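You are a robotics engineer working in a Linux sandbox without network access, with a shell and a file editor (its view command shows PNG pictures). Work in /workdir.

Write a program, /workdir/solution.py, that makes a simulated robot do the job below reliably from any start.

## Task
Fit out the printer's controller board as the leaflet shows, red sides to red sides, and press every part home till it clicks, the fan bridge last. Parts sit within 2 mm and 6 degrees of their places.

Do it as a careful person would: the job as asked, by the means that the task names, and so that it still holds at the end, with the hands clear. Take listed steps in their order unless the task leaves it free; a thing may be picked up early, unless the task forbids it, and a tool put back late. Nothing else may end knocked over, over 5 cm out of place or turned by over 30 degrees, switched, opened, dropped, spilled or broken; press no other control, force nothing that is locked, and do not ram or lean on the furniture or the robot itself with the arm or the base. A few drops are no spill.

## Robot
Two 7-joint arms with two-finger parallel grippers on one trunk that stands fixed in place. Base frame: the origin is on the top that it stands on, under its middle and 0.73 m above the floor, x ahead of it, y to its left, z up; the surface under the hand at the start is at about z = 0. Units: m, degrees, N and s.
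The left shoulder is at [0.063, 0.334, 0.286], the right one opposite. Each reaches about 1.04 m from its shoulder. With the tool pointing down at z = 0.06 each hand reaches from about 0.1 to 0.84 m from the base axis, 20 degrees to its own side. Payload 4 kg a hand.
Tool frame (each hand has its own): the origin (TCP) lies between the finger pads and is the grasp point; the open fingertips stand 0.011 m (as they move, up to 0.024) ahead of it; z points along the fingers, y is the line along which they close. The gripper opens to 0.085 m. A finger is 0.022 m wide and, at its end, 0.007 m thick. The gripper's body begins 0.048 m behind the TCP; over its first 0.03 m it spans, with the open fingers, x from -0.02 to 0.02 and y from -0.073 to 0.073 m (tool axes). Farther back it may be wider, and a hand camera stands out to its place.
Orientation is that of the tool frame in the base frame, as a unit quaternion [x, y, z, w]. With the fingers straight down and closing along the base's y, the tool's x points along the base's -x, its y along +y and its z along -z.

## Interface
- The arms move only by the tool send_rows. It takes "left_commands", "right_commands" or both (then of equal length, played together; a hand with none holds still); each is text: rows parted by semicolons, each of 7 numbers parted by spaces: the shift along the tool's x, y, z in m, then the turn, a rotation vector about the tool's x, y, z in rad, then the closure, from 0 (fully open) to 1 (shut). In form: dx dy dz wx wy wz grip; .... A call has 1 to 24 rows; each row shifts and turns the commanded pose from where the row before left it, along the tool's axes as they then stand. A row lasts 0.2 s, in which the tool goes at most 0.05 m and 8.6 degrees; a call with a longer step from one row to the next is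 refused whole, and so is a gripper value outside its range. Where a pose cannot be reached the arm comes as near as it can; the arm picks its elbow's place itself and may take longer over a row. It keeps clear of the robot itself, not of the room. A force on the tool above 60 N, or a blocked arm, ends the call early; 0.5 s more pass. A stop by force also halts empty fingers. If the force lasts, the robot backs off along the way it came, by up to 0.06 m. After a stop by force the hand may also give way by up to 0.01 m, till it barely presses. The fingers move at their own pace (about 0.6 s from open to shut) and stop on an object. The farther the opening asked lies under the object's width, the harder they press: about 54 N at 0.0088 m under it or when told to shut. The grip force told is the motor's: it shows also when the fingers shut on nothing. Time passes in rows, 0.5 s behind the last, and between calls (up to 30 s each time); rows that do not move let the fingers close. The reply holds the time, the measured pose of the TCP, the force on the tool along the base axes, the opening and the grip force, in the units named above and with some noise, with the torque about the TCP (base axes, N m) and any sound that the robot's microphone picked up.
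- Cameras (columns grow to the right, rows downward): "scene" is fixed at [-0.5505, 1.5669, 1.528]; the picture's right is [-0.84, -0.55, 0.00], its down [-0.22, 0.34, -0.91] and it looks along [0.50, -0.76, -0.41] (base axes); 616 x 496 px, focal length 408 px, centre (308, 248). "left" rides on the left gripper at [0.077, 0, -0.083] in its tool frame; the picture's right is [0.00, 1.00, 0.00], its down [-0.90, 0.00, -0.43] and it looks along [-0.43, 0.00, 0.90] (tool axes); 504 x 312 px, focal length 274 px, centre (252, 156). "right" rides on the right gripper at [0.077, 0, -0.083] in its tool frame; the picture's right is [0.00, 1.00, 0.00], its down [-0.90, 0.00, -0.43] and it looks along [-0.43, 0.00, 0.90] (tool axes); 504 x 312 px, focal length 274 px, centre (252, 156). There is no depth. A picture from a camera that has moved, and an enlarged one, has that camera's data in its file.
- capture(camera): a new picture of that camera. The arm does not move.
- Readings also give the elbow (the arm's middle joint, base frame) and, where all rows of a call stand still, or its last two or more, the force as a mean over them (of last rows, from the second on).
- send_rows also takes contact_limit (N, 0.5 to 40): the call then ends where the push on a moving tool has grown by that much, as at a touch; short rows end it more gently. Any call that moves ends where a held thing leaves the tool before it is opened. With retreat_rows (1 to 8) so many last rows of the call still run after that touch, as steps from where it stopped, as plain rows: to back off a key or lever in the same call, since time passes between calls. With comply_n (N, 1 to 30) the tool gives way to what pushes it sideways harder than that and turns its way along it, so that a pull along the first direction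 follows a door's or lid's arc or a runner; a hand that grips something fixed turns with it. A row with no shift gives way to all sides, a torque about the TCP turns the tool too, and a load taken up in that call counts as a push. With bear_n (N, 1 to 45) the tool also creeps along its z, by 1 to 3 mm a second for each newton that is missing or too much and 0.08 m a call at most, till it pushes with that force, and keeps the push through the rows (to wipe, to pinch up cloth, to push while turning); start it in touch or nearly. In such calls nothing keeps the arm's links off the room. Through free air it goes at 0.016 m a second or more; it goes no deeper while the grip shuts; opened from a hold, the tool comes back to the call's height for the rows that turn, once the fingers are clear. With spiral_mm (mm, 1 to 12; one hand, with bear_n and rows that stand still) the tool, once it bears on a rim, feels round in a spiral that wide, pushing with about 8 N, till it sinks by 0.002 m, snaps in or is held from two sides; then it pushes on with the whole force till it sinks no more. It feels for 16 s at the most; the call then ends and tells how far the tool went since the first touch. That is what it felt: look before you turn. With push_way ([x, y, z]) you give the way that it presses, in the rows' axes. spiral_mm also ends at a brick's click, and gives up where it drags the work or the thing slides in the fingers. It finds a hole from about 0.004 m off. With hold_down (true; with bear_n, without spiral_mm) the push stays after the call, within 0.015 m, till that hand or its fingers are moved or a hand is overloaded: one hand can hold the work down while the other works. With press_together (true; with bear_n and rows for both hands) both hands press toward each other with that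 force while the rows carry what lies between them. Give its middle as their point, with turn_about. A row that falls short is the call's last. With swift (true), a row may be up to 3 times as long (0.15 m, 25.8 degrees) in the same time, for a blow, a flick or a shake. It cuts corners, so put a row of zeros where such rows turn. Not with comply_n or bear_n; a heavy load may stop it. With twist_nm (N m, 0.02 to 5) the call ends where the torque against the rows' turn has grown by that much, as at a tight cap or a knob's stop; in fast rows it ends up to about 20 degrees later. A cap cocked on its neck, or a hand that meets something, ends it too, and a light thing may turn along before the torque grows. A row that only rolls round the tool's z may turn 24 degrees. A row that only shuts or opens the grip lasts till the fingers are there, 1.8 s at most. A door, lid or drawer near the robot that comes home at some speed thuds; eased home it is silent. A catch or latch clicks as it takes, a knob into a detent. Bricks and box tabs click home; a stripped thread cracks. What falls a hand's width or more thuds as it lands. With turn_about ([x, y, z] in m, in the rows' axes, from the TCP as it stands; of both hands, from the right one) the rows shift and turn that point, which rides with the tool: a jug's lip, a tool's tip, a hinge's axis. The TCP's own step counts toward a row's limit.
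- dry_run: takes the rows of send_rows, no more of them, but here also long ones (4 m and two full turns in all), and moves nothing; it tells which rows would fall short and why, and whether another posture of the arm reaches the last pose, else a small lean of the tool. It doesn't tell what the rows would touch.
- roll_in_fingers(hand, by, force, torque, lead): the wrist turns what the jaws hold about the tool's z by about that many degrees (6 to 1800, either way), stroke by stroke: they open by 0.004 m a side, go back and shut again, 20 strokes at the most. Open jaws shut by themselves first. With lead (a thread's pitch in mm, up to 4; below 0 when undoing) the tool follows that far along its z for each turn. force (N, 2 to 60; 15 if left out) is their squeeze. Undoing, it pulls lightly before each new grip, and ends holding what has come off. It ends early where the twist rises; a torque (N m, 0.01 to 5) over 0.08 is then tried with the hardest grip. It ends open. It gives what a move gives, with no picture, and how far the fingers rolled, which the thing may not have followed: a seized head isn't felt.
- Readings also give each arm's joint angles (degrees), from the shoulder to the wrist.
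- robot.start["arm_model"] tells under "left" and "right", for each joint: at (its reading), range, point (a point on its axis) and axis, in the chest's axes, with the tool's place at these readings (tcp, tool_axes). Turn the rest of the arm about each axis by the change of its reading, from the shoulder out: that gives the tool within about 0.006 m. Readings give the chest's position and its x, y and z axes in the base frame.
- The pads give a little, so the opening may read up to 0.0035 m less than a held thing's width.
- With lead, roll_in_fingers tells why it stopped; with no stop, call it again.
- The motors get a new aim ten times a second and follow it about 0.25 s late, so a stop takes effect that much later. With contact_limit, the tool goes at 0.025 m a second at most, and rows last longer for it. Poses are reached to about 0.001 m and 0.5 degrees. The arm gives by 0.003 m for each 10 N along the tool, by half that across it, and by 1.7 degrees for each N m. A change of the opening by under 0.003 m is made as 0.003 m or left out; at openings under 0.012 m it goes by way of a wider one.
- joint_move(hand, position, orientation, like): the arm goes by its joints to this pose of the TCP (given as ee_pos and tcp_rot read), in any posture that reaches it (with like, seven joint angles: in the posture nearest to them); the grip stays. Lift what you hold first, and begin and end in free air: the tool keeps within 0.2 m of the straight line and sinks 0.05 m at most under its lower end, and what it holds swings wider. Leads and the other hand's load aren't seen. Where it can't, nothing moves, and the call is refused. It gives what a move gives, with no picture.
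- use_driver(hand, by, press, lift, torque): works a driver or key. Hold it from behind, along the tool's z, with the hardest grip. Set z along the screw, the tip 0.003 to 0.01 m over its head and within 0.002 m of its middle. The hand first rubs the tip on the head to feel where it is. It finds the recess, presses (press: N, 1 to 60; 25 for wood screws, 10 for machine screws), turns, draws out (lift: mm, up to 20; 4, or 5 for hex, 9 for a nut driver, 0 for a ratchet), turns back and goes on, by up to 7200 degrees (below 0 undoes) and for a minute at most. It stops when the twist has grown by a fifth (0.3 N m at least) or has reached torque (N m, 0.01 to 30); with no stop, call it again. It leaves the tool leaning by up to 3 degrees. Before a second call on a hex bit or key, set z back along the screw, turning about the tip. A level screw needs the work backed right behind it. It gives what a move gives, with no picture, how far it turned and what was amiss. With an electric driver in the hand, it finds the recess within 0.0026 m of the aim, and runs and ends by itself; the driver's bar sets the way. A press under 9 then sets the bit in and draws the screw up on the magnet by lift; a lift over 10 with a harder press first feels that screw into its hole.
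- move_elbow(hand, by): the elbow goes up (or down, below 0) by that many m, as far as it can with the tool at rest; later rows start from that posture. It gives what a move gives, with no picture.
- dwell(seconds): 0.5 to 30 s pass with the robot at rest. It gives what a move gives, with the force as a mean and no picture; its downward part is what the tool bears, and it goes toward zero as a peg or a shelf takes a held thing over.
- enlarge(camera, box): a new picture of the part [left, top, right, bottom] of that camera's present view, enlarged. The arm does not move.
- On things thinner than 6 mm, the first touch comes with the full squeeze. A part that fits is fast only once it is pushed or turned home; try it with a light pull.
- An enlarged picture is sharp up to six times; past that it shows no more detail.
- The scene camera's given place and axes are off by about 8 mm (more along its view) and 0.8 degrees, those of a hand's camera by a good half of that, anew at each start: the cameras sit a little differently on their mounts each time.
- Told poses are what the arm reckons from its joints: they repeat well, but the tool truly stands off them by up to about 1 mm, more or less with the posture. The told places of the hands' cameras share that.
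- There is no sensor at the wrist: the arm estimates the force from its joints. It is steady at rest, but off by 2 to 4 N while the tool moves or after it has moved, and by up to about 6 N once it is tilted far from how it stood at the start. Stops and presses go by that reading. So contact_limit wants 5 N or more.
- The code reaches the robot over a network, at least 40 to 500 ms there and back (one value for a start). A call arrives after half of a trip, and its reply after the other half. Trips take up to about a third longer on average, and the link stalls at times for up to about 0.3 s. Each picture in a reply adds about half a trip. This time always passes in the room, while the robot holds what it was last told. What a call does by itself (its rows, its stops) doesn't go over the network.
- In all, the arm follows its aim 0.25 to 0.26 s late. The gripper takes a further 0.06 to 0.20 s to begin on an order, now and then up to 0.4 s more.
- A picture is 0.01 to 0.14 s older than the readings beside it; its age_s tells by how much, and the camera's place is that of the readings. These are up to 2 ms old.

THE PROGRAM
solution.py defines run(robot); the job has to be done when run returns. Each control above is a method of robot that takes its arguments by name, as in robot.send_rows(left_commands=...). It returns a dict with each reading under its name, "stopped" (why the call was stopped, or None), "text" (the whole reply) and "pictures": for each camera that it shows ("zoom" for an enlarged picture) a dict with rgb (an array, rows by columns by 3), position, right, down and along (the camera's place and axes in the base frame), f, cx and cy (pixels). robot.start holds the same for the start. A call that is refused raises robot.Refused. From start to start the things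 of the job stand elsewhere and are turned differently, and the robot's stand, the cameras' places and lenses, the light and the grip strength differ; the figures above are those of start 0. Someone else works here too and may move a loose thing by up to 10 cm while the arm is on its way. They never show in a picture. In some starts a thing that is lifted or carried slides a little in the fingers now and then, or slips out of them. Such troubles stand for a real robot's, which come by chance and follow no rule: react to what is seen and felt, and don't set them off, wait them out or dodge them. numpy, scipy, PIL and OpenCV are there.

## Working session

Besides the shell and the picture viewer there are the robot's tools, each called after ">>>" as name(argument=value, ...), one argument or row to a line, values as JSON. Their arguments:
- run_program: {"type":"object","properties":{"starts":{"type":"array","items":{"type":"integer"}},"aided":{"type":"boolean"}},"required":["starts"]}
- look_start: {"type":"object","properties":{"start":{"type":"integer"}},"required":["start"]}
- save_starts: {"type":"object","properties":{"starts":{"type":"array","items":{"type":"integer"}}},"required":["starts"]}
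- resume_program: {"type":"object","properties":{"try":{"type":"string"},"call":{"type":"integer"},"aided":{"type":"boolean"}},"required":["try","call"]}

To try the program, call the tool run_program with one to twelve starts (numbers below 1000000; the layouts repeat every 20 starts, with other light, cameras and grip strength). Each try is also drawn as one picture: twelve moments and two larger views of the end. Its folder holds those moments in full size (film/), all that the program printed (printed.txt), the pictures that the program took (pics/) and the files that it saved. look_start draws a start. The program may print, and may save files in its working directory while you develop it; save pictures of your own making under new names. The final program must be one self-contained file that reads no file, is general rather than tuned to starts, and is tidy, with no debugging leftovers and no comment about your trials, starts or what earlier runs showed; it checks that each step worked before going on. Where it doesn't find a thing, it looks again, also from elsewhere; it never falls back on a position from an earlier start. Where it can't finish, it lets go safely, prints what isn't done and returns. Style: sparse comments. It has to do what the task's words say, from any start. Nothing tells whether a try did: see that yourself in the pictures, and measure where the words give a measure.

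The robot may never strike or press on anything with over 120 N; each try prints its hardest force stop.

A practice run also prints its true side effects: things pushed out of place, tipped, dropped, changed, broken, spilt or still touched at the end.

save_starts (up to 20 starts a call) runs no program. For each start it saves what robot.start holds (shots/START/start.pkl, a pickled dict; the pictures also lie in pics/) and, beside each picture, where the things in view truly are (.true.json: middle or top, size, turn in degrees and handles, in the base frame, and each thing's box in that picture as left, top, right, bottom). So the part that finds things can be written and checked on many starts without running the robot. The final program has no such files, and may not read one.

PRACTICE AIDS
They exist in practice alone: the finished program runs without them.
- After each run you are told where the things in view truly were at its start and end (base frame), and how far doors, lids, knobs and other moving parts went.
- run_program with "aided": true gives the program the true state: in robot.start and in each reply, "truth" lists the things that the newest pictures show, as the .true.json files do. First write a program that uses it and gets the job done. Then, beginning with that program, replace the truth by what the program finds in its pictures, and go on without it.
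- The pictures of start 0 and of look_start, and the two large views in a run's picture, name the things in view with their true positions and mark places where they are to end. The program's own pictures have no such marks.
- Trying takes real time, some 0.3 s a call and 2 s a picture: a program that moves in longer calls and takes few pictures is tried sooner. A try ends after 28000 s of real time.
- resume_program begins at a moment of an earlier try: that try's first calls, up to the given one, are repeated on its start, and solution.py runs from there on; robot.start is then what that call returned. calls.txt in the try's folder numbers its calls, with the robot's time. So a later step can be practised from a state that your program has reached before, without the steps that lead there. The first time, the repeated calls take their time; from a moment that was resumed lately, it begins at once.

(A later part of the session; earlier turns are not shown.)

```bash
cd /workdir; cat dev/k_job.py
```

```text
# ---------------------------------------------------------------- handling parts

APPROACH = 0.06
SLIDES = np.array([twist((x * MM, 0, z * MM, 0, np.radians(a), 0)) for x in range(-8, 9) for z in range(-6, 9) for a in range(-24, 25, 4)])
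SMALL_SLIDES = np.array([pose((x * MM, 0, z * MM)) for x, z in ((0, 0), (-1.3, 0), (1.3, 0), (-2.6, 0), (2.6, 0), (0, -1.5), (0, 1.5))])
Plan = collections.namedtuple("Plan", "cost hand grasp seat")


class Hands(Eyes):
    """Picks parts up, hands them over and puts them down."""

    def __init__(self, robot):
        super().__init__(robot)
        self.failures = []

    def reaches(self, hand, part, T, grasp, loaded=False):
        """Postures above a grasp of a part at a pose: drawn back along the fingers, or lifted with the part."""
        goal = T @ grasp.local
        start = shifted(goal, UP * (APPROACH + part.shape.radius / 2)) if loaded else backed(goal, APPROACH)
        gear = self.gear(hand, grasp.opening, (part, grasp) if loaded else None)
        return start, self.choices(hand, start, (goal, grasp.opening), gear, other=False, but=part)

    def takes(self, hand, part, seats, level):
        """Upright grasps above a level with which a hand can put the part in, each with its seat."""
        ground = Ground(self.standing(part), seats[0][:3, 3])
        return [(g, S) for S in seats for grasp in grasps(part, [(S, ground)], 5, above=level) if abs(grasp.local[1, 1]) > 0.9
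                for g in grasp.both_ways() if self.reaches(hand, part, S, g, True)[1]]

    def plan(self, part, T, seats=()):
        """The best way to pick a part at a pose for one of its seats, if any are given; the plan names a seat if it needs no hand-over."""
        others, waist = self.standing(part), WAIST[part.name] * MM
        here = T, Ground(others, apply(T, part.shape.middle), Thing(part.name, part.shape, T))
        if seats:
            there, givers = Ground(others, seats[0][:3, 3]), [h for h in HANDS if self.takes(OTHER[h], part, seats, waist + 0.7 * MM)]
            ways = [Plan(g.cost, h, g, S) for S in seats for g in grasps(part, [here, (S, there)], 31, above=waist) for h in HANDS]
            ways += [Plan(g.cost + 3, h, g, None) for g in grasps(part, [here], below=waist - 0.7 * MM) for h in givers]
        else:
            ways = [Plan(g.cost, h, g, None) for g in grasps(part, [here]) for h in HANDS]
        best = Plan(np.inf, None, None, None)
        for cost, hand, grasp, S in sorted(ways, key=lambda w: w.cost):
            for g in grasp.both_ways() if cost < best.cost else ():
                there = [(0,)] if S is None else self.reaches(hand, part, S, g, True)[1]
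                here = there and self.reaches(hand, part, T, g)[1]
                if here:
                    total = cost + 0.05 * (here[0][0] + there[0][0]) + (bool(seats) and S is None and g.local[2, 0] > 0)
                    total += 6 * sum(h == hand and gap(F, T @ g.local) < 0.015 and angle(F, T @ g.local) < 20 for h, F in self.failures)
                    best = min(best, Plan(total, hand, g, S), key=lambda p: p.cost)
        return best

    def open_to(self, hand, width):
        if 0.3 * MM < abs(self.opening(hand) - width) < 4 * MM:
            self.set_opening(hand, width + 9 * MM)
        self.set_opening(hand, width)

    def take_hold(self, hand, part, grasp, firmly, feel=0.0):
        """Go the last stretch to a grasp, and by 'feel' farther to find the ground; stop short of what is touched there, and grip."""
        goal = part.pose @ grasp.local
        self.move(hand, backed(goal, 0.018), 0.005, exact=True, contact_limit=8)
        touched = self.line(hand, backed(goal, -feel), 0.003, contact_limit=6)
        short = -apply(inv(goal), self.tool(hand)[:3, 3])[2]
        debug("touched", hand, bool(touched), feel, short / MM)
        if short > 2.5 * MM:
            raise Trouble(f"something is in the way of the {hand} hand")
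        if touched or feel:
            self.line(hand, backed(self.tool(hand), 0.8 * MM + (0 if touched else feel + short)))
        self.set_opening(hand, 0 if firmly else grasp.width - 3 * MM)
        debug("grip", hand, grasp.width, self.opening(hand), self.reply[hand + "_gripper_force"], apply(inv(goal), self.tool(hand)[:3, 3]) * 1000)
        if not self.holds(hand, grasp.width):
            self.set_opening(hand, grasp.opening)
            raise Trouble(f"the {hand} hand did not get hold of the {part.name}")
        grasp.local = grasp.local @ pose(apply(inv(goal), self.tool(hand)[:3, 3]) * [1, 0, 1])

    def let_go(self, hand):
        grasp, self.held[hand] = self.held[hand][1], None
        self.set_opening(hand, max(grasp.opening, grasp.width + 5 * MM))
        self.move(hand, backed(self.tool(hand), 0.03), 0.008)

    def measure(self, hand, views, wander=0.6):
        """See how the part sits in the fingers, which let it slide and swing only along their pads."""
        part, grasp = self.held[hand]
        shape, others, tool = part.shape, nearby(self.standing(), part.middle, 0.1), self.tool(hand)
        scans = [Scan(view, [t for t in self.standing() if t.name != "wall"], part.middle) for view in views]
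        closing, fits = np.abs(grasp.local[:3, 1]), []
        slid = tool @ SLIDES @ inv(grasp.local)
        likely = slid[np.argsort(-sum(scan.score(shape, slid, 0.3, 100) for scan in scans))[:20:4]]
        for start in [*(tool @ SMALL_SLIDES @ inv(grasp.local)), *likely]:
            T, support = fit_edges(shape, start, views, REACHES[2:], np.r_[1.5 - 0.7 * closing, 1 + 2 * closing], others, wander)
            score = np.mean([scan.score(shape, T[None], 0.3, 400)[0] for scan in scans])
            doubt = min(6 * np.linalg.norm(apply(T, shape.middle) - part.middle) / MM + 3 * angle(T, part.pose), 50)
            fits.append((merit(support, 0.3 * score) - doubt, T, support))
        _, T, support = max(fits, key=lambda f: f[0])
        debug_fit("held", part, T, support, views)
        if support < 0.4:
            raise Trouble(f"the {part.name} is not in the {hand} hand as it should be")
        part.pose, grasp.local = T, inv(T) @ tool

    def close_up(self, hand, part):
        return self.picture(hand, part.middle, 0.015 + 1.9 * part.shape.radius)

    def pick(self, part, hand, grasp, firmly):
        start, postures = self.reaches(hand, part, part.pose, grasp)
        self.failures.append((hand, part.pose @ grasp.local))
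        self.open_to(hand, grasp.opening)
        self.travel(hand, start, postures)
        try:
            self.move(hand, backed(part.pose @ grasp.local, 0.035), contact_limit=10)
            view, others = self.close_up(hand, part), nearby(self.standing(part), part.middle, 0.05)
            T, _ = fit_edges(part.shape, part.pose, [view, *part.views], REACHES, (2, 2, 2, 4, 4, 4), others)
            support = fit_edges(part.shape, T, [view], (0.4, 0.3), (0.3, 0.3, 0.3, 1, 1, 1), others)[1]
            debug_fit("pick", part, T, support, [view])
            if support < 0.4 or gap(T, part.pose) > 4 * MM:
                raise Trouble(f"the {part.name} has moved")
            part.pose, flat = T, np.ptp(apply(T, part.shape.corners)[:, 2]) < 0.009
            self.take_hold(hand, part, grasp, firmly, 5 * MM * flat)
        except Trouble:
            self.line(hand, start)
            raise
        self.failures.pop()
        self.held[hand] = part, grasp
        self.move(hand, shifted(self.tool(hand), 0.015 * UP), 0.005)
        self.move(hand, shifted(start, 0.015 * UP))
        self.measure(hand, [self.close_up(hand, part)])

    def meetings(self, giver, held, takes):
        """Ways for both hands to hold a part, low ones first: the giver's posture and pose, the taker's posture, grasp and seat."""
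        taker, found = OTHER[giver], []
        for trial in range(2500):
            if len(found) >= 24 or (found and trial > 600):
                break
            take, seat = takes[trial % len(takes)]
            a, b = held.local[:3, 2], take.local[:3, 2]
            across = turn(UP, self.random.normal(0, 30)) @ turn((1, 0, 0), self.random.normal(0, 15)) @ [0, -SIDE[giver], 0]
            roll = self.random.uniform(-180, 180) if a @ b < -0.8 else self.random.normal(0, 25)
            R = turn(across, roll) @ Rotation.align_vectors([across, -UP], [a - b, a + b + 0.01], [np.inf, 1])[0].as_matrix()
            H = pose(self.random.uniform((0.16, -0.2, 0.08), (0.36, 0.2, 0.2 + 0.0003 * min(trial, 800))), R)
            give = self.choices(giver, H @ held.local, (backed(H @ held.local, 0.08), held.opening), other=False)
            goal, gear = H @ take.local, self.gear(taker, take.opening)
            get = give and self.choices(taker, backed(goal, 0.09), (goal, take.opening), gear, other=False)
            for (c1, q1), (c2, q2) in itertools.product(give[:2], get[:2]):
                if ball_gap(arm_balls(giver, q1, self.gear(giver))[0], arm_balls(taker, q2, gear)[0]) > 0.02:
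                    over_board = BOARD.distance(apply(inv(self.board.pose), H[None, :3, 3] * [1, 1, 0]))[0] < 0.04
                    found.append((0.4 * c1 + 0.2 * c2 + 35 * H[2, 3] + 1.5 * over_board, q1, H @ held.local, q2, take, seat))
                    break
        debug("meeting", trial, len(found))
        return [f[1:] for f in sorted(found, key=lambda f: f[0])]

    def hand_over(self, giver, seats):
        taker, (part, held) = OTHER[giver], self.held[giver]
        level = max(held.level + 1.3 * MM, (WAIST[part.name] + 0.7) * MM)
        takes = [(g, S) for g, S in self.takes(taker, part, seats, level) if hands_apart(held, g) > 0]
        if not takes:
            raise Trouble(f"the {part.name} cannot be handed over as it is held")
        meetings = self.meetings(giver, held, takes)
        while True:
            meeting = self.reach(giver, meetings)
            if not meeting:
                raise Trouble("the hands find no place to meet")
            *_, posture, take, seat = meeting
            self.open_to(taker, take.opening)
            if self.reach(taker, [(posture, backed(part.pose @ take.local, 0.09))]):
                break
            meetings = [m for m in meetings if m is not meeting]
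        try:
            self.move(taker, backed(part.pose @ take.local, 0.03))
            self.measure(giver, [self.close_up(h, part) for h in (taker, giver)])
            take.local[2, 3] += max(held.level + 1.2 * MM - take.level, 0)
            self.take_hold(taker, part, take, True)
        except Trouble:
            self.line(taker, backed(self.tool(taker), 0.07))
            raise
        self.held[taker] = part, take
        self.let_go(giver)
        self.move(giver, backed(self.tool(giver), 0.05))
        self.measure(taker, [self.close_up(h, part) for h in (taker, giver)])
        return seat

    def lay_places(self, hand, part, grasp, seats):
        """Poses on free table in which a hand can lay a part down, best those from which it is easy to fit."""
        shape, others, found = part.shape, self.standing(part), []
        turns = np.concatenate(resting_turns(shape))
        pads = apply(grasp.local, fingers(grasp.opening) + UP * tip_reach(grasp.width))
        lowest = (turns[:, 2] @ shape.corners.T).min(1)
        drop = np.maximum(lowest - (turns[:, 2] @ pads.T).min(1), 0) + 0.5 * MM
        costs = drop / (2 * MM) + np.array([lean(R @ grasp.local[:3, :3]) / 30 for R in turns]) ** 2
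        for trial in range(4000):
            if len(found) >= 30:
                break
            i = self.random.choice(np.flatnonzero(costs < costs.min() + 0.5 + trial / 1000))
            T = pose((*self.random.uniform((0.11, -0.35), (0.38, 0.3)) + [0, self.board.pose[1, 3]], drop[i] - lowest[i]), turns[i])
            outline = apply(T, shape.points[::len(shape.points) // 60])
            room = min(t.shape.distance(apply(inv(t.pose), outline)).min() for t in others)
            postures = room > 0.035 - 6e-6 * trial and self.reaches(hand, part, T, grasp, True)[1]
            if postures:
                found.append((costs[i] + 0.1 * postures[0][0] + 4 * gap(T, part.pose) - 40 * min(room, 0.06), T))
        rated = []
        for cost, T in sorted(found, key=lambda f: f[0]):
            if sum(c < 99 for c, _ in rated) < 5:
                rated.append((cost + min(self.plan(part, resting(shape, 0, 0)(T[None].copy())[0], seats).cost, 200), T))
        return [T for _, T in sorted(rated, key=lambda f: f[0])]

    def put_down(self, hand, seats):
        part, grasp = self.held[hand]
        self.park(OTHER[hand])
        ways = [(T, *self.reaches(hand, part, T, grasp, True)) for T in self.lay_places(hand, part, grasp, seats)[:6]]
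        reached = self.reach(hand, [(q, start, T) for T, start, postures in ways for _, q in postures[:2]])
        T = reached[2] if reached else resting(part.shape, 0, 0)(part.pose[None].copy())[0]
        debug("lay", part.name, hand, apply(T, part.shape.middle))
        goal = T @ grasp.local
        if self.line(hand, shifted(goal, 0.015 * UP), contact_limit=8) or self.line(hand, goal, 0.003, contact_limit=6):
            self.line(hand, shifted(self.tool(hand), MM * UP))
        part.views = []
        self.let_go(hand)
        self.move(hand, backed(self.tool(hand), 0.04))

    def fingertip_stance(self, part, path, slants=(0,)):
        """A hand, its tool pose and postures, in which the shut fingertips rest on a part and can follow a path over it."""
        ground, relief, found = Ground(self.standing(part), path[0]), Ground([part], path[0]), []
        for slant, yaw, roll in itertools.product(slants, range(0, 360, 30), range(0, 360, 90)):
            R = turn(UP, yaw) @ self.board.pose[:3, :3] @ turn((0, 1, 0), slant) @ DOWN @ turn(UP, roll)
            rise, least = (-relief.headroom(path[0] + fingers(0) @ R.T, level) for level in (2, -1))
            tight = ground.fit(R, path + least * UP, np.zeros(len(path)))[0].max() if rise < 0.012 and (slant or not roll) else np.inf
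            first, last = (backed(pose(p + rise * UP, R), tip_reach(0)) for p in (path[0], path[-1]))
            for hand in HANDS if tight < np.inf else ():
                there, here = (self.choices(hand, backed(T, 0.05), (T, 0), self.gear(hand, 0), False, part) for T in (last, first))
                found += [(tight + slant / self.random.uniform(10, 20) + 0.1 * here[0][0], hand, first, here)] if there and here else []
        return min(found, key=lambda f: f[0])[1:] if found else None

    def fingertips_over(self, hand, T, postures):
        self.set_opening(hand, 0)
        self.travel(hand, backed(T, 0.05), postures)
        self.move(hand, shifted(T, 0.004 * UP), 0.008, exact=True, contact_limit=8)

    def drag_way(self, part):
        """How to draw a part toward more room: the shift, and the stance to begin with."""
        points, others = apply(part.pose, part.shape.points[::5]), self.standing(part)
        top, ways = np.r_[part.middle[:2], points[:, 2].max()], []

        def room(by):
            return min([0.03] + [shape.distance(apply(inv(T), points + by + 2 * MM * UP)).min() for shape, T in nearby(others, top, 0.1)])

        for azimuth in range(0, 360, 20):
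            steps = np.arange(0, 0.041, 0.002)[:, None] * turn(UP, azimuth)[:, 0]
            count = np.argmin([room(by) > min(room(0), MM) - 0.3 * MM for by in steps] + [False])
            for k in {min(count, most) for most in (9, 15, 21)} - {0, 1, 2}:
                cost = min(self.plan(part, shifted(part.pose, steps[k - 1])).cost, 30)
                ways.append((cost + self.random.uniform(0, 2) - 0.1 * k, steps[:k]))
        for (_, steps), ahead in itertools.product(sorted(ways, key=lambda w: w[0])[:12], (0, 0.005, 0.01, 0.015)):
            stance = self.fingertip_stance(part, top + steps + ahead * unit(steps[-1]), (0, 30, 55))
            if stance:
                return steps[-1], *stance
        return None

    def drag(self, part, by, hand, T, postures):
        debug("drag", part.name, hand, T[:3, 3], lean(T), by)
        self.fingertips_over(hand, T, postures)
        self.line(hand, shifted(T, -0.005 * UP), 0.002, contact_limit=7)
        self.line(hand, shifted(self.tool(hand), by), 0.002, bear_n=6, push_way=(-T[2, :3]).tolist(), contact_limit=15)
        part.pose, part.views = shifted(part.pose, (self.tool(hand) - T)[:3, 3] * [1, 1, 0]), []
        self.move(hand, shifted(self.tool(hand), 0.008 * UP))
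        self.move(hand, backed(self.tool(hand), 0.06))
```

```bash
cd /workdir; cat dev/j_look.py dev/i_grasp.py
```

```text
# ---------------------------------------------------------------- looking

class Lost(Trouble):
    """A part is not where it was thought to be."""


AROUND = range(0, 360, 45)


def in_sight(part, eye, screens):
    """The share of a part's edges that the screens (shape, pose) leave open to a point."""
    rays = apply(part.pose, part.shape.points[part.shape.outline(apply(inv(part.pose), eye))]) - eye
    passing = [shape.cast(apply(inv(T), eye), rays @ T[:3, :3]).min(0) > 0.99 for shape, T in screens]
    return np.mean(np.all([np.ones(len(rays), bool), *passing], 0))


class Eyes(Arms):
    """Keeps the list of things true by looking at them."""

    def zoom(self, hand, low, high):
        return self.call("enlarge", camera=hand, box=[*map(float, low), *map(float, high)])["pictures"]["zoom"]

    def pixel(self, hand, point):
        x, y, z = apply(inv(self.tool(hand) @ CAMERA @ self.mount[hand]), point)
        return PICTURE / 2 + FOCAL * np.array([x, y]) / max(z, 0.01), z

    def picture(self, hand, point, size):
        """An enlargement in which a thing of that size at that point fits."""
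        centre, depth = self.pixel(hand, point)
        half = PICTURE / 2 / np.clip(PICTURE[1] * depth / (FOCAL * size), 1, 6)
        centre = np.clip(centre, half, PICTURE - half)
        return View(self, hand, self.zoom(hand, centre - half, centre + half))

    def panorama(self, hand):
        """The whole view at twice the size."""
        tiles = [[self.zoom(hand, PICTURE / 2 * (u, v), PICTURE / 2 * (u + 1, v + 1)) for u in (0, 1)] for v in (0, 1)]
        return View(self, hand, {**tiles[0][0], "rgb": np.vstack([np.hstack([t["rgb"] for t in row]) for row in tiles])})

    def spread(self, hand):
        if self.closure[hand]:
            self.set_opening(hand, FULL_OPENING)

    def rest(self):
        self.call("dwell", seconds=0.6)

    def vantages(self, hand, point, azimuths, lean, distances, subject=None):
        """Places from which a hand's camera has a point in sight, as (posture, tool pose, azimuth, cost); the cheapest first."""
        found = []
        for azimuth, distance in itertools.product(azimuths, distances):
            eye = (view_pose(point, distance, azimuth, lean) @ CAMERA)[:3, 3]
            sight = chain(eye, point + 0.06 * unit(eye - point), 12, 0.01)
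            if any(a == azimuth for _, _, a, _ in found) or ball_gap(sight, np.r_[TRUNK, COLUMNS, self.balls(OTHER[hand])[:-7]]) < 0:
                continue
            screens = nearby(self.standing(subject), point, distance)
            if any(shape.cast(apply(inv(T), eye), ((point - eye) @ T[:3, :3])[None]).min() < 1 - 0.012 / distance for shape, T in screens):
                continue
            hidden = 1 - in_sight(subject, eye, screens) if subject and subject.loose else 0
            for roll in range(0, 360, 90):
                T = view_pose(point, distance, azimuth, lean, roll)
                for cost, q in self.choices(hand, T)[:1]:
                    if ball_gap(sight[2:], arm_balls(hand, q, np.zeros((0, 4)))[0, :13]) > 0:
                        found.append((q, T, azimuth, cost + 20 * distance + 25 * hidden))
        return sorted(found, key=lambda f: f[3])

    def face(self, hand, point, azimuths, lean, distances, subject):
        """Turn a hand's camera on a point; gives the azimuth it looks from, or None."""
        reached = self.reach(hand, self.vantages(hand, point, azimuths, lean, distances, subject)[:3])
        if reached:
            self.rest()
        return reached and reached[2]

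    def visit(self, stances):
        for hand, T in stances:
            self.park(OTHER[hand])
            if self.reach(hand, [(q, T) for _, q in self.choices(hand, T)[:4]]):
                self.rest()
                yield hand

    def overview(self, elsewhere=False):
        """Stances from which the hands together see the whole bench: the plain ones, or others drawn by lot."""
        stances, y = [], self.board.pose[1, 3]
        for hand in HANDS[::-1]:
            if not elsewhere:
                for x, dy, roll in ((0.25, 0.2, 0), (0.22, 0.12, 180)):
                    stances.append((hand, view_pose((x, y + dy * SIDE[hand], 0), 0.48, roll=roll)))
                continue
            self.park(OTHER[hand])
            for x, dy in ((0.12, 0.02), (0.34, 0.05), (0.34, 0.28), (0.12, 0.28)):
                point = np.array([x, y + dy * SIDE[hand], 0.05])
                some = self.vantages(hand, point, np.add(AROUND, self.random.uniform(0, 45)), 25, (0.36, 0.45))
                stances += [(hand, some[self.random.integers(len(some))][1])] if some else []
        return stances

    def set_up(self):
        """Find the board, the leaflet and the way the cameras sit, and then all the rest."""
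        wall = Thing("wall", WALL, pose((0.385, 1.2, 0), turn((0, 1, 0), 20)))
        self.mount = {h: np.eye(4) for h in HANDS}
        self.things = [wall, Thing("robot", FEET, np.eye(4)), Thing("robot", MAST, np.eye(4))]
        for hand in HANDS:
            self.move(hand, shifted(self.tool(hand), UP * max(0.37 - self.tool(hand)[2, 3], 0)), 0.04)
        sweep = ("right", 0.1), ("right", -0.1), ("left", 0.3), ("left", 0.1)
        for hand in self.visit([(h, view_pose((0.24, y, 0), 0.5)) for h, y in sweep]):
            self.board = find_board(View(self, hand, self.call("capture", camera=hand)["pictures"][hand]), self.random)
            if self.board:
                break
        else:
            raise Trouble("the board is not to be seen")
        centre, far, near = self.board.middle, [], []
        self.things += [self.board, Thing("neighbours", NEIGHBOURS, pose((0, centre[1], 0)))]
        cover = Thing("cover", Shape([block("any", 230, 0, 250, 500, 0, 50)]), pose((0, centre[1], 0)))
        self.things.append(cover)
        for hand in HANDS[::-1]:
            far += [self.panorama(hand) for _ in self.visit([s for s in self.overview() if s[0] == hand])]
            for azimuths, lean in (((90, 45, 135), 35), ((0, 180), 25), ((270, 315, 225), 35), ((45, 225), 30), ((135, 315), 30)):
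                if self.face(hand, centre, azimuths, lean, (0.24, 0.32, 0.4), cover) is not None:
                    near.append(self.picture(hand, centre, 0.14))
        self.things.remove(cover)
        support = calibrate(self.board, near + far, self.random)
        debug("calibrated", len(near), len(far), support, self.board.pose[:3, 3], [untwist(m) * 1000 for m in self.mount.values()])
        if support < 0.5:
            raise Trouble("the board does not look as it should")
        wall.pose[1, 3] = self.board.pose[1, 3] - 0.35
        self.things.append(find_leaflet(far, self.board))
        self.survey(views=far)
        return True

    def survey(self, elsewhere=False, views=None):
        """Find the holders and the loose parts anew."""
        for hand in HANDS:
            self.park(hand)
            self.spread(hand)
        stances = self.overview(elsewhere)
        views = views or [self.panorama(hand) for hand in self.visit(stances)]
        fixed = [t for t in self.things if not t.loose and t.name != "holder"]
        scans = [Scan(view, fixed) for view in views]
        holders = find_holders(scans, self.board, self.random)
        big = max(holders, [t for t in self.things if t.name == "holder"], key=len) + find_bridge(scans, self.board)
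        spots, zooms = find_spots(scans, self.board), []
        self.things = fixed + big
        for hand in self.visit(stances[::-1]):
            zooms.append([])
            for point, _ in spots:
                if (np.abs(self.pixel(hand, point)[0] / PICTURE - 0.5) < 0.48).all() and not showing(zooms[-1], point, 0.025):
                    zooms[-1].append(self.picture(hand, point, 0.05))
        for part in find_parts(spots, zooms, self.things, self.random):
            if sum(t.name == part.name for t in self.things) < sum(seat[0] == part.name for seat in SEATS):
                self.things.append(part)
        debug_survey(self, views)

    def locate(self, part, views, anew=False):
        """Fit a part's pose, starting from where it is thought to be; gives the pose and the edge support."""
        shape, point, others = part.shape, part.middle, self.standing(part)
        views = showing(views, point, 0.004) or views
        if part.name == "bridge":
            return fit_edges(shape, part.pose, views, (4, 3) + REACHES, (3, 3, 3, 5, 5, 5), nearby(others, point, 0.1))
        scans = [Scan(view, [t for t in others if t.name != "wall"], point) for view in views]
        stages = [(12, 16, 2.5, 10), (6, 20, 1.5, 5), (3, 24, 0.6, 2)]
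        poses = [part.pose, *search(shape, np.tile(part.pose, (12, 1, 1)), scans, stages, self.random)[0]]
        if anew:
            poses += [T for _, T in guesses(shape, point, None, scans, self.random)[:5]]
        T, support, _ = refine(shape, poses, scans, nearby(others, point))
        if part.name in KEYED:
            T, support, _ = refine(shape, [T, T @ HALF_TURN], scans, nearby(others, point))
        return T, support

    def inspect(self, part):
        """Look at a part from near by and from two sides, and place it and its neighbours anew."""
        point, views, azimuths = part.middle, [], AROUND
        for hand in sorted(HANDS, key=lambda h: (0.2 - point[1]) * SIDE[h]):
            while len(views) < 2:
                self.park(OTHER[hand])
                self.spread(hand)
                azimuth = self.face(hand, point, azimuths, 30, np.array([0.22, 0.3, 0.38]) + 0.5 * part.shape.radius, part)
                if azimuth is None:
                    break
                views.append(self.picture(hand, point, 0.035 + 1.7 * part.shape.radius))
                azimuths = [a for a in azimuths if 80 < (a - azimuth) % 360 < 280]
        T, support = self.locate(part, views, anew=True) if views else (None, 0)
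        debug_fit("inspect", part, T, support, views)
        if support < 0.55:
            raise Lost(f"the {part.name} is not where it was")
        part.pose, part.views = T, views
        for other in self.standing(part):
            if other.loose and other.name != "bridge" and len(showing(views, other.middle, 0.006)) == 2:
                T, support = self.locate(other, views)
                other.pose = T if support > 0.6 else other.pose

    def register(self, view):
        """Shift a view so that it has the board just where it is known to be."""
        parts = [(t.shape, t.pose) for t in self.things if t.name in SHAPES]
        T, support = fit_edges(BOARD, self.board.pose, [view], REACHES, (2, 2, 2, 0.15, 0.15, 0.15), parts)
        debug("register", view.hand, round(float(support), 2), (T[:3, 3] - self.board.pose[:3, 3]) / MM)
        if support > 0.35:
            view.told = self.board.pose @ inv(T) @ view.told
        return view

# ---------------------------------------------------------------- choosing grasps

# Room at each finger on the way in, margin to other things, and the cost of making do with them.
CARE = [(4.5 * MM, 3 * MM, 0.0), (3 * MM, 1.5 * MM, 0.8), (1.8 * MM, 0.7 * MM, 2.5)]
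PAD = 11 * MM
FINGER = np.array([(x, y, z) for x in np.linspace(-11, 11, 9) for y, z in ((0, 0), (3.5, 0), (7, 0), (7, -8), (7, -18))]
                  + [(x, y, z) for x in (-11, 11) for y in (0, 7) for z in np.arange(-35, 0, 2.5)]
                  + [(x, y, z) for x in (-7, 0, 7) for y, z in ((10, -7), (12.5, -12), (14.5, -19), (18, -26))]) * MM


def fingers(opening):
    return np.r_[FINGER + [0, opening / 2, 0], FINGER * [1, -1, 1] - [0, opening / 2, 0]]


class Grasp:
    """The tool's pose in the part's frame, the width held there, and the opening on the way in."""

    def __init__(self, local, width, opening, cost=0.0):
        self.local, self.width, self.opening, self.cost = local, width, opening, cost

    @property
    def level(self):
        """The highest level of the part that the fingertips come to."""
        return apply(self.local, (0, 0, tip_reach(self.width)))[2] + PAD * abs(self.local[2, 0])

    def both_ways(self):
        return [self, Grasp(self.local @ HALF_TURN, self.width, self.opening, self.cost)]


class Ground:
    """Heights of the things round a point, widened by each margin."""
    CELL, HALF = 0.7 * MM, 0.075

    def __init__(self, things, point, part=None):
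        count = int(2 * self.HALF / self.CELL)
        self.corner, eye = point[:2] - self.HALF, np.r_[point[:2], 10.0]
        cells = np.indices((count, count)).reshape(2, -1).T * self.CELL + self.corner
        rays, reach = np.c_[cells, np.zeros(len(cells))] - eye, np.ones(len(cells))
        for shape, T in nearby([t for t in things if t.shape is not MAST], point, 1.5 * self.HALF):
            reach = np.minimum(reach, shape.cast(apply(inv(T), eye), rays @ T[:3, :3]).min(0))
        # The robot will not bring its fingers close to its own feet.
        shunned = ball_gap(np.c_[cells, np.tile((0.01, 0), (len(cells), 1))][:, None], np.r_[TRUNK[:1], COLUMNS[::9]]) < SELF_GAP
        height = np.float32(np.where(shunned, 0.1, 10 * (1 - reach))).reshape(count, count)
        disks = [cv2.getStructuringElement(cv2.MORPH_ELLIPSE, (2 * round(m / self.CELL) + 1,) * 2) for _, m, _ in CARE]
        self.heights = np.array([cv2.dilate(height, disk) for disk in disks] + [cv2.erode(height, disks[1])])
        if part:
            hovering = self.headroom(apply(part.pose, part.shape.corners), -1)
            self.heights += hovering if abs(hovering) < 1.5 * MM else 0

    def headroom(self, points, level):
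        i, j = np.moveaxis(np.clip((points[..., :2] - self.corner) / self.CELL + 0.5, 0, self.heights.shape[1] - 1).astype(int), -1, 0)
        return (points[..., 2] - self.heights[level][i, j]).min(-1)

    def fit(self, R, tips, widths):
        """For each place of the fingertips, the cost of the most careful level at which they fit, and that level's room."""
        cost, room = np.full(len(tips), np.inf), np.zeros(len(tips))
        for level, (side, _, price) in enumerate(CARE):
            finger = np.r_[FINGER + [0, side, 0], FINGER[FINGER[:, 1] == 0] + [0, min(side, 2 * MM), 0]]
            both = [(tips + s * widths[:, None] / 2 * R[:, 1])[:, None] + finger * [1, s, 1] @ R.T for s in (-1, 1)]
            free = np.min([self.headroom(points, level) for points in both], 0)
            here = np.where(free > 0.1 * MM, price + 0.3 * ramp(free, 2 * MM, 0), np.inf)
            cost, room = np.minimum(cost, here), np.where(here < cost, side, room)
        return cost, room


def tool_axes(axis, degrees):
    y = np.eye(3)[axis]
    z = turn(y, degrees) @ np.roll(y, 1)
    return np.array([np.cross(y, z), y, z]).T


@functools.cache
def pinches(shape, axis, degrees):
    """Ways to pinch a shape along one of its axes from one side: middles of the fingertips, widths, costs."""
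    R, cell = tool_axes(axis, degrees), max(0.6 * MM, shape.radius / 70)
    ranges = [[0.0] if k == axis else np.arange(shape.lo[:, k].min() + cell / 2, shape.hi[:, k].max(), cell) for k in range(3)]
    cells = np.stack(np.meshgrid(*ranges), -1).reshape(-1, 3)
    covered = ((cells[:, None] >= shape.lo) & (cells[:, None] <= shape.hi) | (np.arange(3) == axis)).all(2)
    flat, covered = cells[covered.any(1)] @ R, covered[covered.any(1)]
    sturdy = np.where((shape.hi - shape.lo).min(1) > 0.9 * MM, 1, 0.35)
    offsets = np.meshgrid(shape.middle @ R[:, 0] + np.arange(-16, 17) * MM, flat[:, 2].min() + np.arange(2.5, 25, 0.5) * MM)
    u, d = (a.reshape(-1, 1) for a in offsets)
    surely, maybe = ((np.abs(flat[:, 0] - u) < PAD + m) & (flat[:, 2] < d + m) for m in (-0.5 * MM, 0.9 * MM))
    faces, areas, middles, depths = [], [], [], []
    for extent in (shape.hi[:, axis], -shape.lo[:, axis]):
        outer = np.where(covered, extent, -1)
        faces.append(np.where(maybe, outer.max(1), -1).max(1))
        touch = (surely & (outer.max(1) > faces[-1][:, None] - 0.6 * MM)) * sturdy[outer.argmax(1)]
        areas.append(touch.sum(1) * (cell / MM) ** 2 + 1e-6)
        depths.append(d[:, 0] - np.where(touch > 0, flat[:, 2], 1).min(1))
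        middles.append(touch @ flat[:, [0, 2]] / (touch.sum(1)[:, None] + 1e-6))
    tips, width, area = np.c_[u, (faces[0] - faces[1]) / 2, d] @ R.T, faces[0] + faces[1], np.minimum(*areas)
    cost = 40 / area + 0.03 * np.abs(middles[0][:, 0] - u[:, 0]) / MM + 0.3 * np.linalg.norm(middles[0] - middles[1], axis=1) / MM
    cost += 5 * ramp(np.minimum(*depths), 3.6 * MM, 2 * MM)
    good = (area > 2.5) & (width < 0.06) & (width > 3 * MM)
    return tips[good], width[good], cost[good]


def lean(R):
    return np.degrees(np.arccos(np.clip(-R[2, 2], -1, 1)))


def grasps(part, places, most_lean=50, above=-np.inf, below=np.inf):
    """For each side, the best grasp between two levels of the part that fits at all the places (pose, ground); the cheapest first."""
    found = []
    for axis, degrees in itertools.product(range(2 if np.isfinite([above, below]).any() else 3), range(0, 360, 15)):
        R = tool_axes(axis, degrees)
        leans = [lean(T[:3, :3] @ R) for T, _ in places]
        if sum(leans) > most_lean * len(places) ** 0.5 or max(leans) > most_lean or (below < np.inf and R[2, 2] < -0.01):
            continue
        tips, width, cost = pinches(part.shape, axis, degrees)
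        keep = (tips[:, 2] - PAD * abs(R[2, 0]) > above) & (tips[:, 2] + PAD * abs(R[2, 0]) < below)
        tips, width, cost, room = tips[keep], width[keep], cost[keep] + sum((a / 30) ** 2 for a in leans), []
        if not len(tips):
            continue
        for T, ground in places:
            price, side = ground.fit(T[:3, :3] @ R, apply(T, tips), width)
            cost, room = cost + price, room + [side]
        i = cost.argmin()
        if cost[i] < np.inf:
            opening = width[i] + 2 * min(side[i] for side in room)
            found.append(Grasp(pose(tips[i] - tip_reach(width[i]) * R[:, 2], R), width[i], opening, cost[i]))
    return sorted(found, key=lambda g: g.cost)


def backed(T, distance):
    return T @ pose((0, 0, -distance))


def hands_apart(a, b):
    """Room between two grippers that hold the same part."""
    balls = [hand_balls(g.opening) for g in (a, b)]
    return ball_gap(*(np.c_[apply(g.local, B[:, :3]), B[:, 3]] for g, B in zip((a, b), balls)))
```

```bash
cd /workdir; cat dev/d_things.py dev/g_find.py
```

```text
# ---------------------------------------------------------------- the things of the job (mm; red sides at -x, feet at z = 0)

def block(colour, x, y, half_x, half_y, z0, z1, chamfer=0.0):
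    return colour, x - half_x, x + half_x, y - half_y, y + half_y, z0, z1, chamfer


def driver_shape(sink, card):
    boxes = [block(card, 0, 0, 7.55, 10.15, 8.5, 10.15), block(sink, 0, 1, 4.75, 6.95, 10.15, 12.1),
             block("grey", 0, -8.2, 1.2, 1.2, 10.15, 11)]
    boxes += [block(sink, x, 1, 0.5, 6.95, 12.1, 22) for x in (-4.25, -1.42, 1.42, 4.25)]
    for x, colour in ((-6.35, "red"), (6.35, "black")):
        boxes += [block(colour, x, 0, 1.2, 10.15, *z) for z in ((6, 8.5), (10.15, 10.2))]
        boxes += [block("pin", x, (k - 3.5) * 2.54, 0.32, 0.32, 0, 6) for k in range(8)]
    return Shape(boxes, 0.9, blank=("grey",))


def fuse_shape(colour):
    blades = [block("metal", x, 0, 2.62, 0.4, 0, 6.55) for x in (-4.6, 4.6)]
    return Shape([block(colour, 0, 0, 9.1, 2.1, 6.55, 16.6, 0.26), block(colour, 0, 0, 9.45, 2.55, 16.6, 19, 0.4)] + blades, 0.7)


def board_shape():
    top = 11.6
    boxes = [block("navy", 0, 0, 79, 52, 0, top), block("black", 14, -8, 6.9, 6.9, top, 12.85),
             block("black", -20, -28, 12.5, 9.5, top, 21.95, 0.35), block("red", -34.5, -28, 2, 9.5, top, 21.95, 0.35),
             block("green", 18, -34, 12.4, 6, top, 23.3, 0.35), block("white", 56, -28, 6.4, 3.5, top, 21.5, 0.35)]
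    boxes += [block("black", -58, y, 11.4, 4.45, top, 21.25, 0.35) for y in (-14, -36)]
    for s in (-1, 1):
        boxes += [block("orange", 81.5 * s, 0, 1.5, 56, 0, 14.6, 0.9), block("orange", 0, 54.5 * s, 83, 1.5, 0, 14.6, 0.9),
                  block("orange", 91 * s, 0, 8, 9, 0, 4, 0.6), block("any", 92 * s, 0, 3.5, 3.5, 4, 6.5),
                  block("any", 68 * s, 26, 3, 3, top, 23.6)]
    for x in (-42, -14, 14, 42):
        boxes += [block(colour, x + dx, 26, 2.2, 11.4, top, 20.7, 0.2) for dx, colour in ((-6.35, "red"), (6.35, "black"))]
        boxes += [block("white", x, 46, 6.6, 3.1, top, 17.6)]
    return Shape(boxes, 1.8)


TERMINALS = (-7.5, -2.5, 2.5, 7.5)
SHAPES = {
    "blue driver": driver_shape("blue", "purple"),
    "gold driver": driver_shape("gold", "green"),
    "red fuse": fuse_shape("red"),
    "blue fuse": fuse_shape("blue"),
    "relay": Shape([block("grey", 1.5, 0, 9.5, 7.95, 8, 30, 0.75), block("red", -9.5, 0, 1.5, 7.95, 8, 30, 0.75)]
                   + [block("gold", -6.5, 0, 0.4, 3.15, 0, 8)] + [block("gold", 5, y, 2.45, 0.4, 0, 8) for y in (-4.25, 4.25)], 0.9),
    "plug": Shape([block("green", 0, 0, 10.5, 7.05, 8.4, 21.4, 0.65), block("green", 0, 0, 10.05, 3.48, 0, 8.4)]
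                  + [block("grey", x, 0, 1.5, 7.1, 13.9, 16.9) for x in TERMINALS]
                  + [block("black", x, 0, 1.6, 1.6, 21.35, 21.45) for x in TERMINALS],
                  0.8, blank=("grey",), rings=[(x, 7.2 * s, 15.4, 1.72, 0, s, 0) for x in TERMINALS for s in (-1, 1)]),
    "stick": Shape([block("gold", 0, 0, 7.95, 3.72, 6.7, 36.9, 1.6), block("metal", 0, 0, 4.2, 1.3, 0, 6.7)], 0.9),
    "bridge": Shape([block("grey", 0, 0, 20, 20, 33, 43), block("grey", 0, 0, 74.5, 21, 30, 33)]
                    + [block("black", x, 0, 6.4, 16.6, 0, 30) for x in (-68, 68)], 1.5, rings=[(0, 0, 43.05, 18.3, 0, 0, 1)]),
}
BOARD = board_shape()
HOLDERS = [
    Shape([block("white", 0, 0, 46, 75, 0, 5), block("white", 0, 55, 6.8, 3.8, 5, 16)]
          + [block("white", x, y, 9.3, 12, 5, 16) for x in (-24, 24) for y in (-48, 4)], 2.5),
    Shape([block("white", 0, 0, 46, 75, 0, 5), block("white", 0, 51, 12.9, 6.4, 5, 16), block("white", 0, -4, 12.4, 9.4, 5, 16)]
          + [block("white", x, -51, 10.8, 4.2, 5, 16) for x in (-26, 26)], 2.5),
]
LEAFLET = Shape([("any", 0, 150, -210, 210, 0, 282, 0)])
WALL = Shape([("any", 0, 150, -2400, 0, 0, 282, 0)])
NEIGHBOURS = Shape([block("any", 250, -430, 13, 13, 0, 25), block("any", 277, -595, 48, 78, 0, 105),
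                    block("any", 300, -770, 52, 55, 0, 35)])
FEET = Shape([block("any", x, y, r * np.cos(a), r * np.sin(a), 0, top) for a in np.radians([20, 37, 53, 70])
              for x, y, r, top in ((60, -330, 48, 290), (60, 330, 48, 290), (0, 0, 47, 80))])
MAST = Shape([block("any", -5, 0, 90, 28, 80, 135)])

# What goes where on the board, in the leaflet's order: name, place of the part's foot, height of the socket's rim.
Task = collections.namedtuple("Task", "name place rim")
SEATS = [*(Task("blue driver", (x, 26, 13.9), 20.7) for x in (-42, -14, 14)), Task("gold driver", (42, 26, 13.9), 20.7),
         Task("red fuse", (-58, -14, 14.6), 21.25), Task("blue fuse", (-58, -36, 14.6), 21.25), Task("relay", (-20, -28, 14), 21.95),
         Task("plug", (18, -34, 14.7), 23.3), Task("stick", (56, -28, 14), 21.5), Task("bridge", (0, 26, 11.6), 23.6)]
KEYED = ("blue driver", "gold driver", "relay")
# The fingers that put a part in keep above this level of it, those that hand it over keep below.
WAIST = {"blue driver": 12, "gold driver": 12, "red fuse": 13.7, "blue fuse": 13.7, "relay": 18, "plug": 13, "stick": 21, "bridge": 33.5}
HALF_TURN = pose(R=turn(UP, 180))


class Thing:
    def __init__(self, name, shape, T):
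        self.name, self.shape, self.pose = name, shape, T
        self.loose = name in SHAPES
        self.views = []

    @property
    def middle(self):
        return apply(self.pose, self.shape.middle)

# ---------------------------------------------------------------- finding the things of the job

REACHES = (2, 1.6, 1.2, 1, 0.8, 0.6, 0.45, 0.3)
ANY_TURN = Rotation.random(1500, random_state=1).as_matrix()
SPOT_HUES = {"red": ("blue driver", "gold driver", "red fuse", "relay"), "gold": ("blue driver", "gold driver", "relay", "stick"),
             "green": ("gold driver", "plug"), "blue": ("blue driver", "blue fuse"), "purple": ("blue driver",)}


@functools.cache
def resting_turns(shape):
    """For each broad face of a shape's hull, the turns in which the shape lies on it."""
    hull = ConvexHull(shape.corners)
    corners, normals = shape.corners[hull.simplices], hull.equations[:, :3]
    areas = np.linalg.norm(np.cross(corners[:, 1] - corners[:, 0], corners[:, 2] - corners[:, 0]), axis=1) / 2
    areas, faces = (normals @ normals.T > 0.999) @ areas, []
    for i in np.argsort(-areas):
        if areas[i] > 10 * MM ** 2 and all(normals[i] @ n < 0.985 for n in faces):
            faces.append(normals[i])
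    faces = [n for n in faces if np.abs(n).max() > 0.95]
    return [np.array([turn(UP, yaw) @ Rotation.align_vectors(-UP, n)[0].as_matrix() for yaw in range(0, 360, 12)]) for n in faces]


def placed(turns, local, points):
    """Poses with the given turns that put a point of the shape at the given points."""
    poses = np.tile(np.eye(4), (len(turns), 1, 1))
    poses[:, :3, :3], poses[:, :3, 3] = turns, points - turns @ local
    return poses


def resting(shape, low=-0.0005, high=0.024):
    def settle(poses):
        lowest = (poses[:, 2, :3] @ shape.corners.T).min(1) + poses[:, 2, 3]
        poses[:, 2, 3] += np.clip(lowest, low, high) - lowest
        return poses
    return settle


def showing(views, point, radius):
    """The views in which a point is well inside and not behind a finger."""
    inside = [v for v in views if v.inside(v.project(point), radius * v.f / np.linalg.norm(point - v.pose[:3, 3]))]
    return [v for v in inside if not v.hidden(point[None])[0]]


def guesses(shape, point, hue, scans, random):
    """Poses, lying on a face or at any slant, in which a shape would explain a coloured spot and what is round it."""
    tinted = np.array([c == hue or (c, hue) == ("pin", "gold") for c in shape.colours])
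    local = np.average((shape.lo + shape.hi)[tinted] / 2, 0, np.prod(shape.hi - shape.lo, 1)[tinted]) if tinted.any() else shape.middle
    settle, found = resting(shape), []
    for turns in resting_turns(shape):
        seeds = placed(np.tile(turns, (12, 1, 1)), local, point + random.normal(0, 0.003, (12 * len(turns), 3)))
        seeds[::2] = resting(shape, 0, 0)(seeds[::2])
        stages = [(12, 12, 2.5, 7), (5, 20, 1.6, 4), (3, 24, 0.7, 3)]
        poses, scores = search(shape, settle(seeds), scans, stages, random, LEVEL + [0, 0, 1, 0, 0, 0], settle=settle)
        found += zip(scores[:2], poses)
    seeds = placed(ANY_TURN, local, point + random.normal(0, 0.002, (len(ANY_TURN), 3)))
    stages = [(50, 12, 3, 14), (24, 20, 2, 9), (12, 24, 1.2, 5), (8, 24, 0.6, 3)]
    poses, scores = search(shape, settle(seeds), scans, stages, random, settle=settle)
    return sorted(found + list(zip(scores[:4], poses)), key=lambda f: -f[0])


def refine(shape, poses, scans, others):
    """Edge fit from several poses; gives the best pose, its edge support and its colour score for each view."""
    results = []
    for T in poses:
        T, support = fit_edges(shape, T, [s.view for s in scans], REACHES, others=others)
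        results.append((T, support, sum(s.score(shape, T[None], 0.3, 400)[0] for s in scans) / sum(s.trust for s in scans)))
    return max(results, key=lambda r: merit(*r[1:]))


def merit(support, score):
    return 300 * support + score


def nearby(things, point, reach=0.03):
    return [(t.shape, t.pose) for t in things if t.shape.distance(apply(inv(t.pose), point[None]))[0] < reach]


def identify(names, point, hue, scans, things, random):
    """The part, of those named, that is best seen at a spot: name, pose, edge support, colour score."""
    tries = {name: guesses(SHAPES[name], point, hue, scans, random) for name in names}
    best, results = max(found[0][0] for found in tries.values()), []
    for name, found in tries.items():
        poses = [T for score, T in found[:8] if score > best - 0.25 * abs(best) - 30 * len(scans)]
        if poses:
            results.append((name, *refine(SHAPES[name], poses, scans, nearby(things, point))))
    return max(results, key=lambda r: merit(*r[2:]))


def bench_grid(board, z):
    x, y = np.meshgrid(np.arange(-0.085, 0.58, 0.002), board.pose[1, 3] + np.arange(-0.66, 0.415, 0.002), indexing="ij")
    return np.dstack([x, y, np.full_like(x, z)])


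def from_above(scan, image, grid):
    pixels = (scan.cells(scan.view.project(grid)) - 0.5).astype(np.float32)
    return cv2.remap(image.astype(np.float32), pixels[..., 0], pixels[..., 1], cv2.INTER_LINEAR)


def find_spots(scans, board):
    """Coloured spots that the known things do not explain, as (point, hue); the strongest first."""
    grids, heat = np.array([bench_grid(board, z) for z in (0.005, 0.013, 0.021, 0.032)]), 0
    for scan in scans:
        extra = [scan.surplus(hue) for hue in SPOT_HUES]
        heat = heat + np.array([[cv2.GaussianBlur(from_above(scan, image, grid), (0, 0), 1.5) for grid in grids] for image in extra]) ** 2
    spots = []
    while len(spots) < 40 and heat.max() > 0.12:
        k, *cell = np.unravel_index(heat.argmax(), heat.shape)
        spots.append((grids[tuple(cell)], list(SPOT_HUES)[k]))
        heat[k] *= np.linalg.norm(grids[0, ..., :2] - spots[-1][0][:2], axis=2) > 0.014
    return spots


def find_parts(spots, zooms, things, random):
    """The parts that explain the spots, given the enlargements taken at each stance; the surest first."""
    found = []
    for point, hue in spots:
        known = things + [t for _, t in found]
        groups = [showing(z, point, 0.012) for z in zooms]
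        views = [min(some, key=lambda v: np.abs(v.project(point) / v.size - 0.5).max()) for some in groups if some]
        scans = [Scan(view, known, point) for view in views]
        left = [scan.unexplained(point, hue) for scan in scans]
        if sum(left) < 0.25:
            continue
        for scan, share in zip(scans, left):
            scan.trust = np.clip(1.5 * share / max(left), 0.1, 1)
        name, T, support, score = identify(SPOT_HUES[hue], point, hue, scans, known, random)
        debug("spot", point, hue, np.round(left, 2), name, support, score)
        part = Thing(name, SHAPES[name], T)
        if support > (0.5 if score > 12 else 0.7) and merit(support, score) > 190 and not nearby(things, part.middle, 0):
            found.append((merit(support, score), part))
    return [thing for _, thing in sorted(found, key=lambda f: -f[0])]


def level_poses(xs, ys, yaws):
    return np.array([pose((x, y, 0), R) for R in [turn(UP, yaw) for yaw in yaws] for x in xs for y in ys])


def find_board(view, random):
    seeds = level_poses(np.arange(0.14, 0.42, 0.008), np.arange(-0.3, 0.5, 0.008), (-100, -90, -80))
    poses, scores = search(BOARD, seeds, [Scan(view)], [(40, 20, 4, 4), (10, 30, 2, 2), (4, 30, 1, 1)], random, LEVEL, 300)
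    debug("board", poses[0][:3, 3], scores[0])
    return Thing("board", BOARD, poses[0]) if scores[0] > 500 else None


def calibrate(board, views, random):
    """Find the board's pose together with the way each camera sits on its hand."""
    for view in views:
        seeds = np.array([shifted(board.pose, (x * MM, y * MM, 0)) for x in range(-22, 23, 2) for y in range(-22, 23, 2)])
        T = search(BOARD, seeds, [Scan(view)], [(6, 20, 2, 1), (3, 24, 1, 0.5), (2, 24, 0.5, 0.2)], random, LEVEL, 1200)[0][0]
        view.nudge = untwist(inv(view.pose) @ board.pose @ inv(T) @ view.pose)
    reaches = 2, 2, 1.5, 1.5, 1, 1, 1, 0.7, 0.7, 0.5, 0.5, 0.4, 0.3, 0.3
    board.pose, support = fit_edges(BOARD, board.pose, views, reaches, (20, 20, 0.5, 0.1, 0.1, 5), wander=0.4, calibrate=True)
    return support


def find_leaflet(views, board):
    """Its foot is a long step from table to paper behind the board; its ends are steps along its leaning face."""
    def steps(T, along, across, axis):
        grid, total = apply(T, along[:, None] + across), 0
        for view, level in zip(views, levels):
            image = cv2.remap(level, np.float32(view.project(grid)), None, cv2.INTER_LINEAR)
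            image[(image == 0) | view.hidden(grid.reshape(-1, 3)).reshape(image.shape)] = np.nan
            rise = np.nan_to_num(image[4:] - image[:-4])
            total = total + np.clip(rise, -0.3, 0.3).mean(1)
        return along[2:-2, axis], cv2.blur(total, (1, 3)).ravel()

    tries, levels = [], [np.log(view.rgb.max(2) + np.float32(20)) for view in views]
    for yaw in range(-8, 9, 2):
        T = pose(board.pose[:3, 3], turn(UP, yaw))
        x, rise = steps(T, np.arange(0.09, 0.28, 0.002)[:, None] * [1, 0, 0], np.arange(-0.17, 0.17, 0.005)[:, None] * [0, 1, 0], 0)
        tries.append((rise.max(), T @ pose((x[rise.argmax()], 0, 0), turn((0, 1, 0), 20))))
    T = max(tries, key=lambda t: t[0])[1]
    y, rise = steps(T, np.arange(-0.31, 0.31, 0.002)[:, None] * [0, 1, 0], np.arange(0.005, 0.08, 0.004)[:, None] * UP, 1)
    return Thing("leaflet", LEAFLET, shifted(T @ pose((0, y[(rise[:-210] - rise[210:]).argmax()] + 0.21, 0)), (-0.003, 0, 0)))


def find_holders(scans, board, random):
    holders = []
    seeds = level_poses(np.arange(0.05, 0.42, 0.025), board.pose[1, 3] + np.arange(-0.4, 0.401, 0.025), range(0, 180, 20))
    for _ in HOLDERS:
        poses, scores = search(HOLDERS[0], seeds, scans, [(20, 20, 10, 8), (6, 30, 4, 4), (3, 30, 1.5, 1.5)], random, LEVEL, 200)
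        debug("holder", scores[0], poses[0][:3, 3])
        if scores[0] < 2000:
            break
        near = [s.view for s in scans]
        fits = [(*fit_edges(shape, poses[0] @ pose(R=turn(UP, yaw)), near, (4, 3, 2, 1.5, 1, 0.7), (5, 5, 0.1, 0.1, 0.1, 5)), shape)
                for shape in HOLDERS for yaw in (0, 180)]
        T, _, shape = max(fits, key=lambda f: f[1])
        holders.append(Thing("holder", shape, T))
        for scan in scans:
            scan.add(shape, T)
    return holders


def find_bridge(scans, board):
    """The fan is a dark ring between a lighter hub and a lighter frame; the deck's edges tell which way it points."""
    grid, r = bench_grid(board, 0.043), np.hypot(*np.indices((25, 25)) - 12) * 2
    zones = [np.float32(zone / zone.sum()) for zone in ((r > 10) & (r < 17), r < 6.5, (r > 19.5) & (r < 24))]
    heat = 0
    for scan in scans:
        level = np.log(scan.rgb.max(2) + 20)
        unhidden = scan.depth > (0.045 - scan.eye[2]) / np.minimum(scan.rays[..., 2], -0.01)
        valid = cv2.erode(from_above(scan, unhidden, grid), np.uint8(r < 20)) > 0.9
        image = from_above(scan, level, grid)
        ring, hub, rim = (cv2.filter2D(image, -1, zone) for zone in zones)
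        spread = np.sqrt(np.maximum(cv2.filter2D(image ** 2, -1, zones[0]) - ring ** 2, 0))
        heat = heat + valid * np.maximum(np.minimum(hub, rim) - ring - 0.4 * spread, 0)
    heat, best = cv2.GaussianBlur(heat, (0, 0), 0.8), (None, 0.0)
    for _ in range(3):
        point = grid[np.unravel_index(heat.argmax(), heat.shape)]
        views = showing([s.view for s in scans], point, 0.015)
        if heat.max() > 0.05 and views:
            seeds = level_poses(point[:1], point[1:2], range(0, 180, 8))
            tries = [fit_edges(SHAPES["bridge"], T, views, (4, 3, 2, 1), (3, 3, 1, 0.3, 0.3, 8)) for T in seeds]
            result = fit_edges(SHAPES["bridge"], max(tries, key=lambda t: t[1])[0], views, REACHES, (3, 3, 3, 3, 3, 3))
            best = max(best, result, key=lambda b: b[1])
        heat = heat * (np.linalg.norm(grid - point, axis=2) > 0.02)
    if best[1] < 0.45:
        return []
    for scan in scans:
        scan.add(SHAPES["bridge"], best[0])
    return [Thing("bridge", SHAPES["bridge"], best[0])]
```

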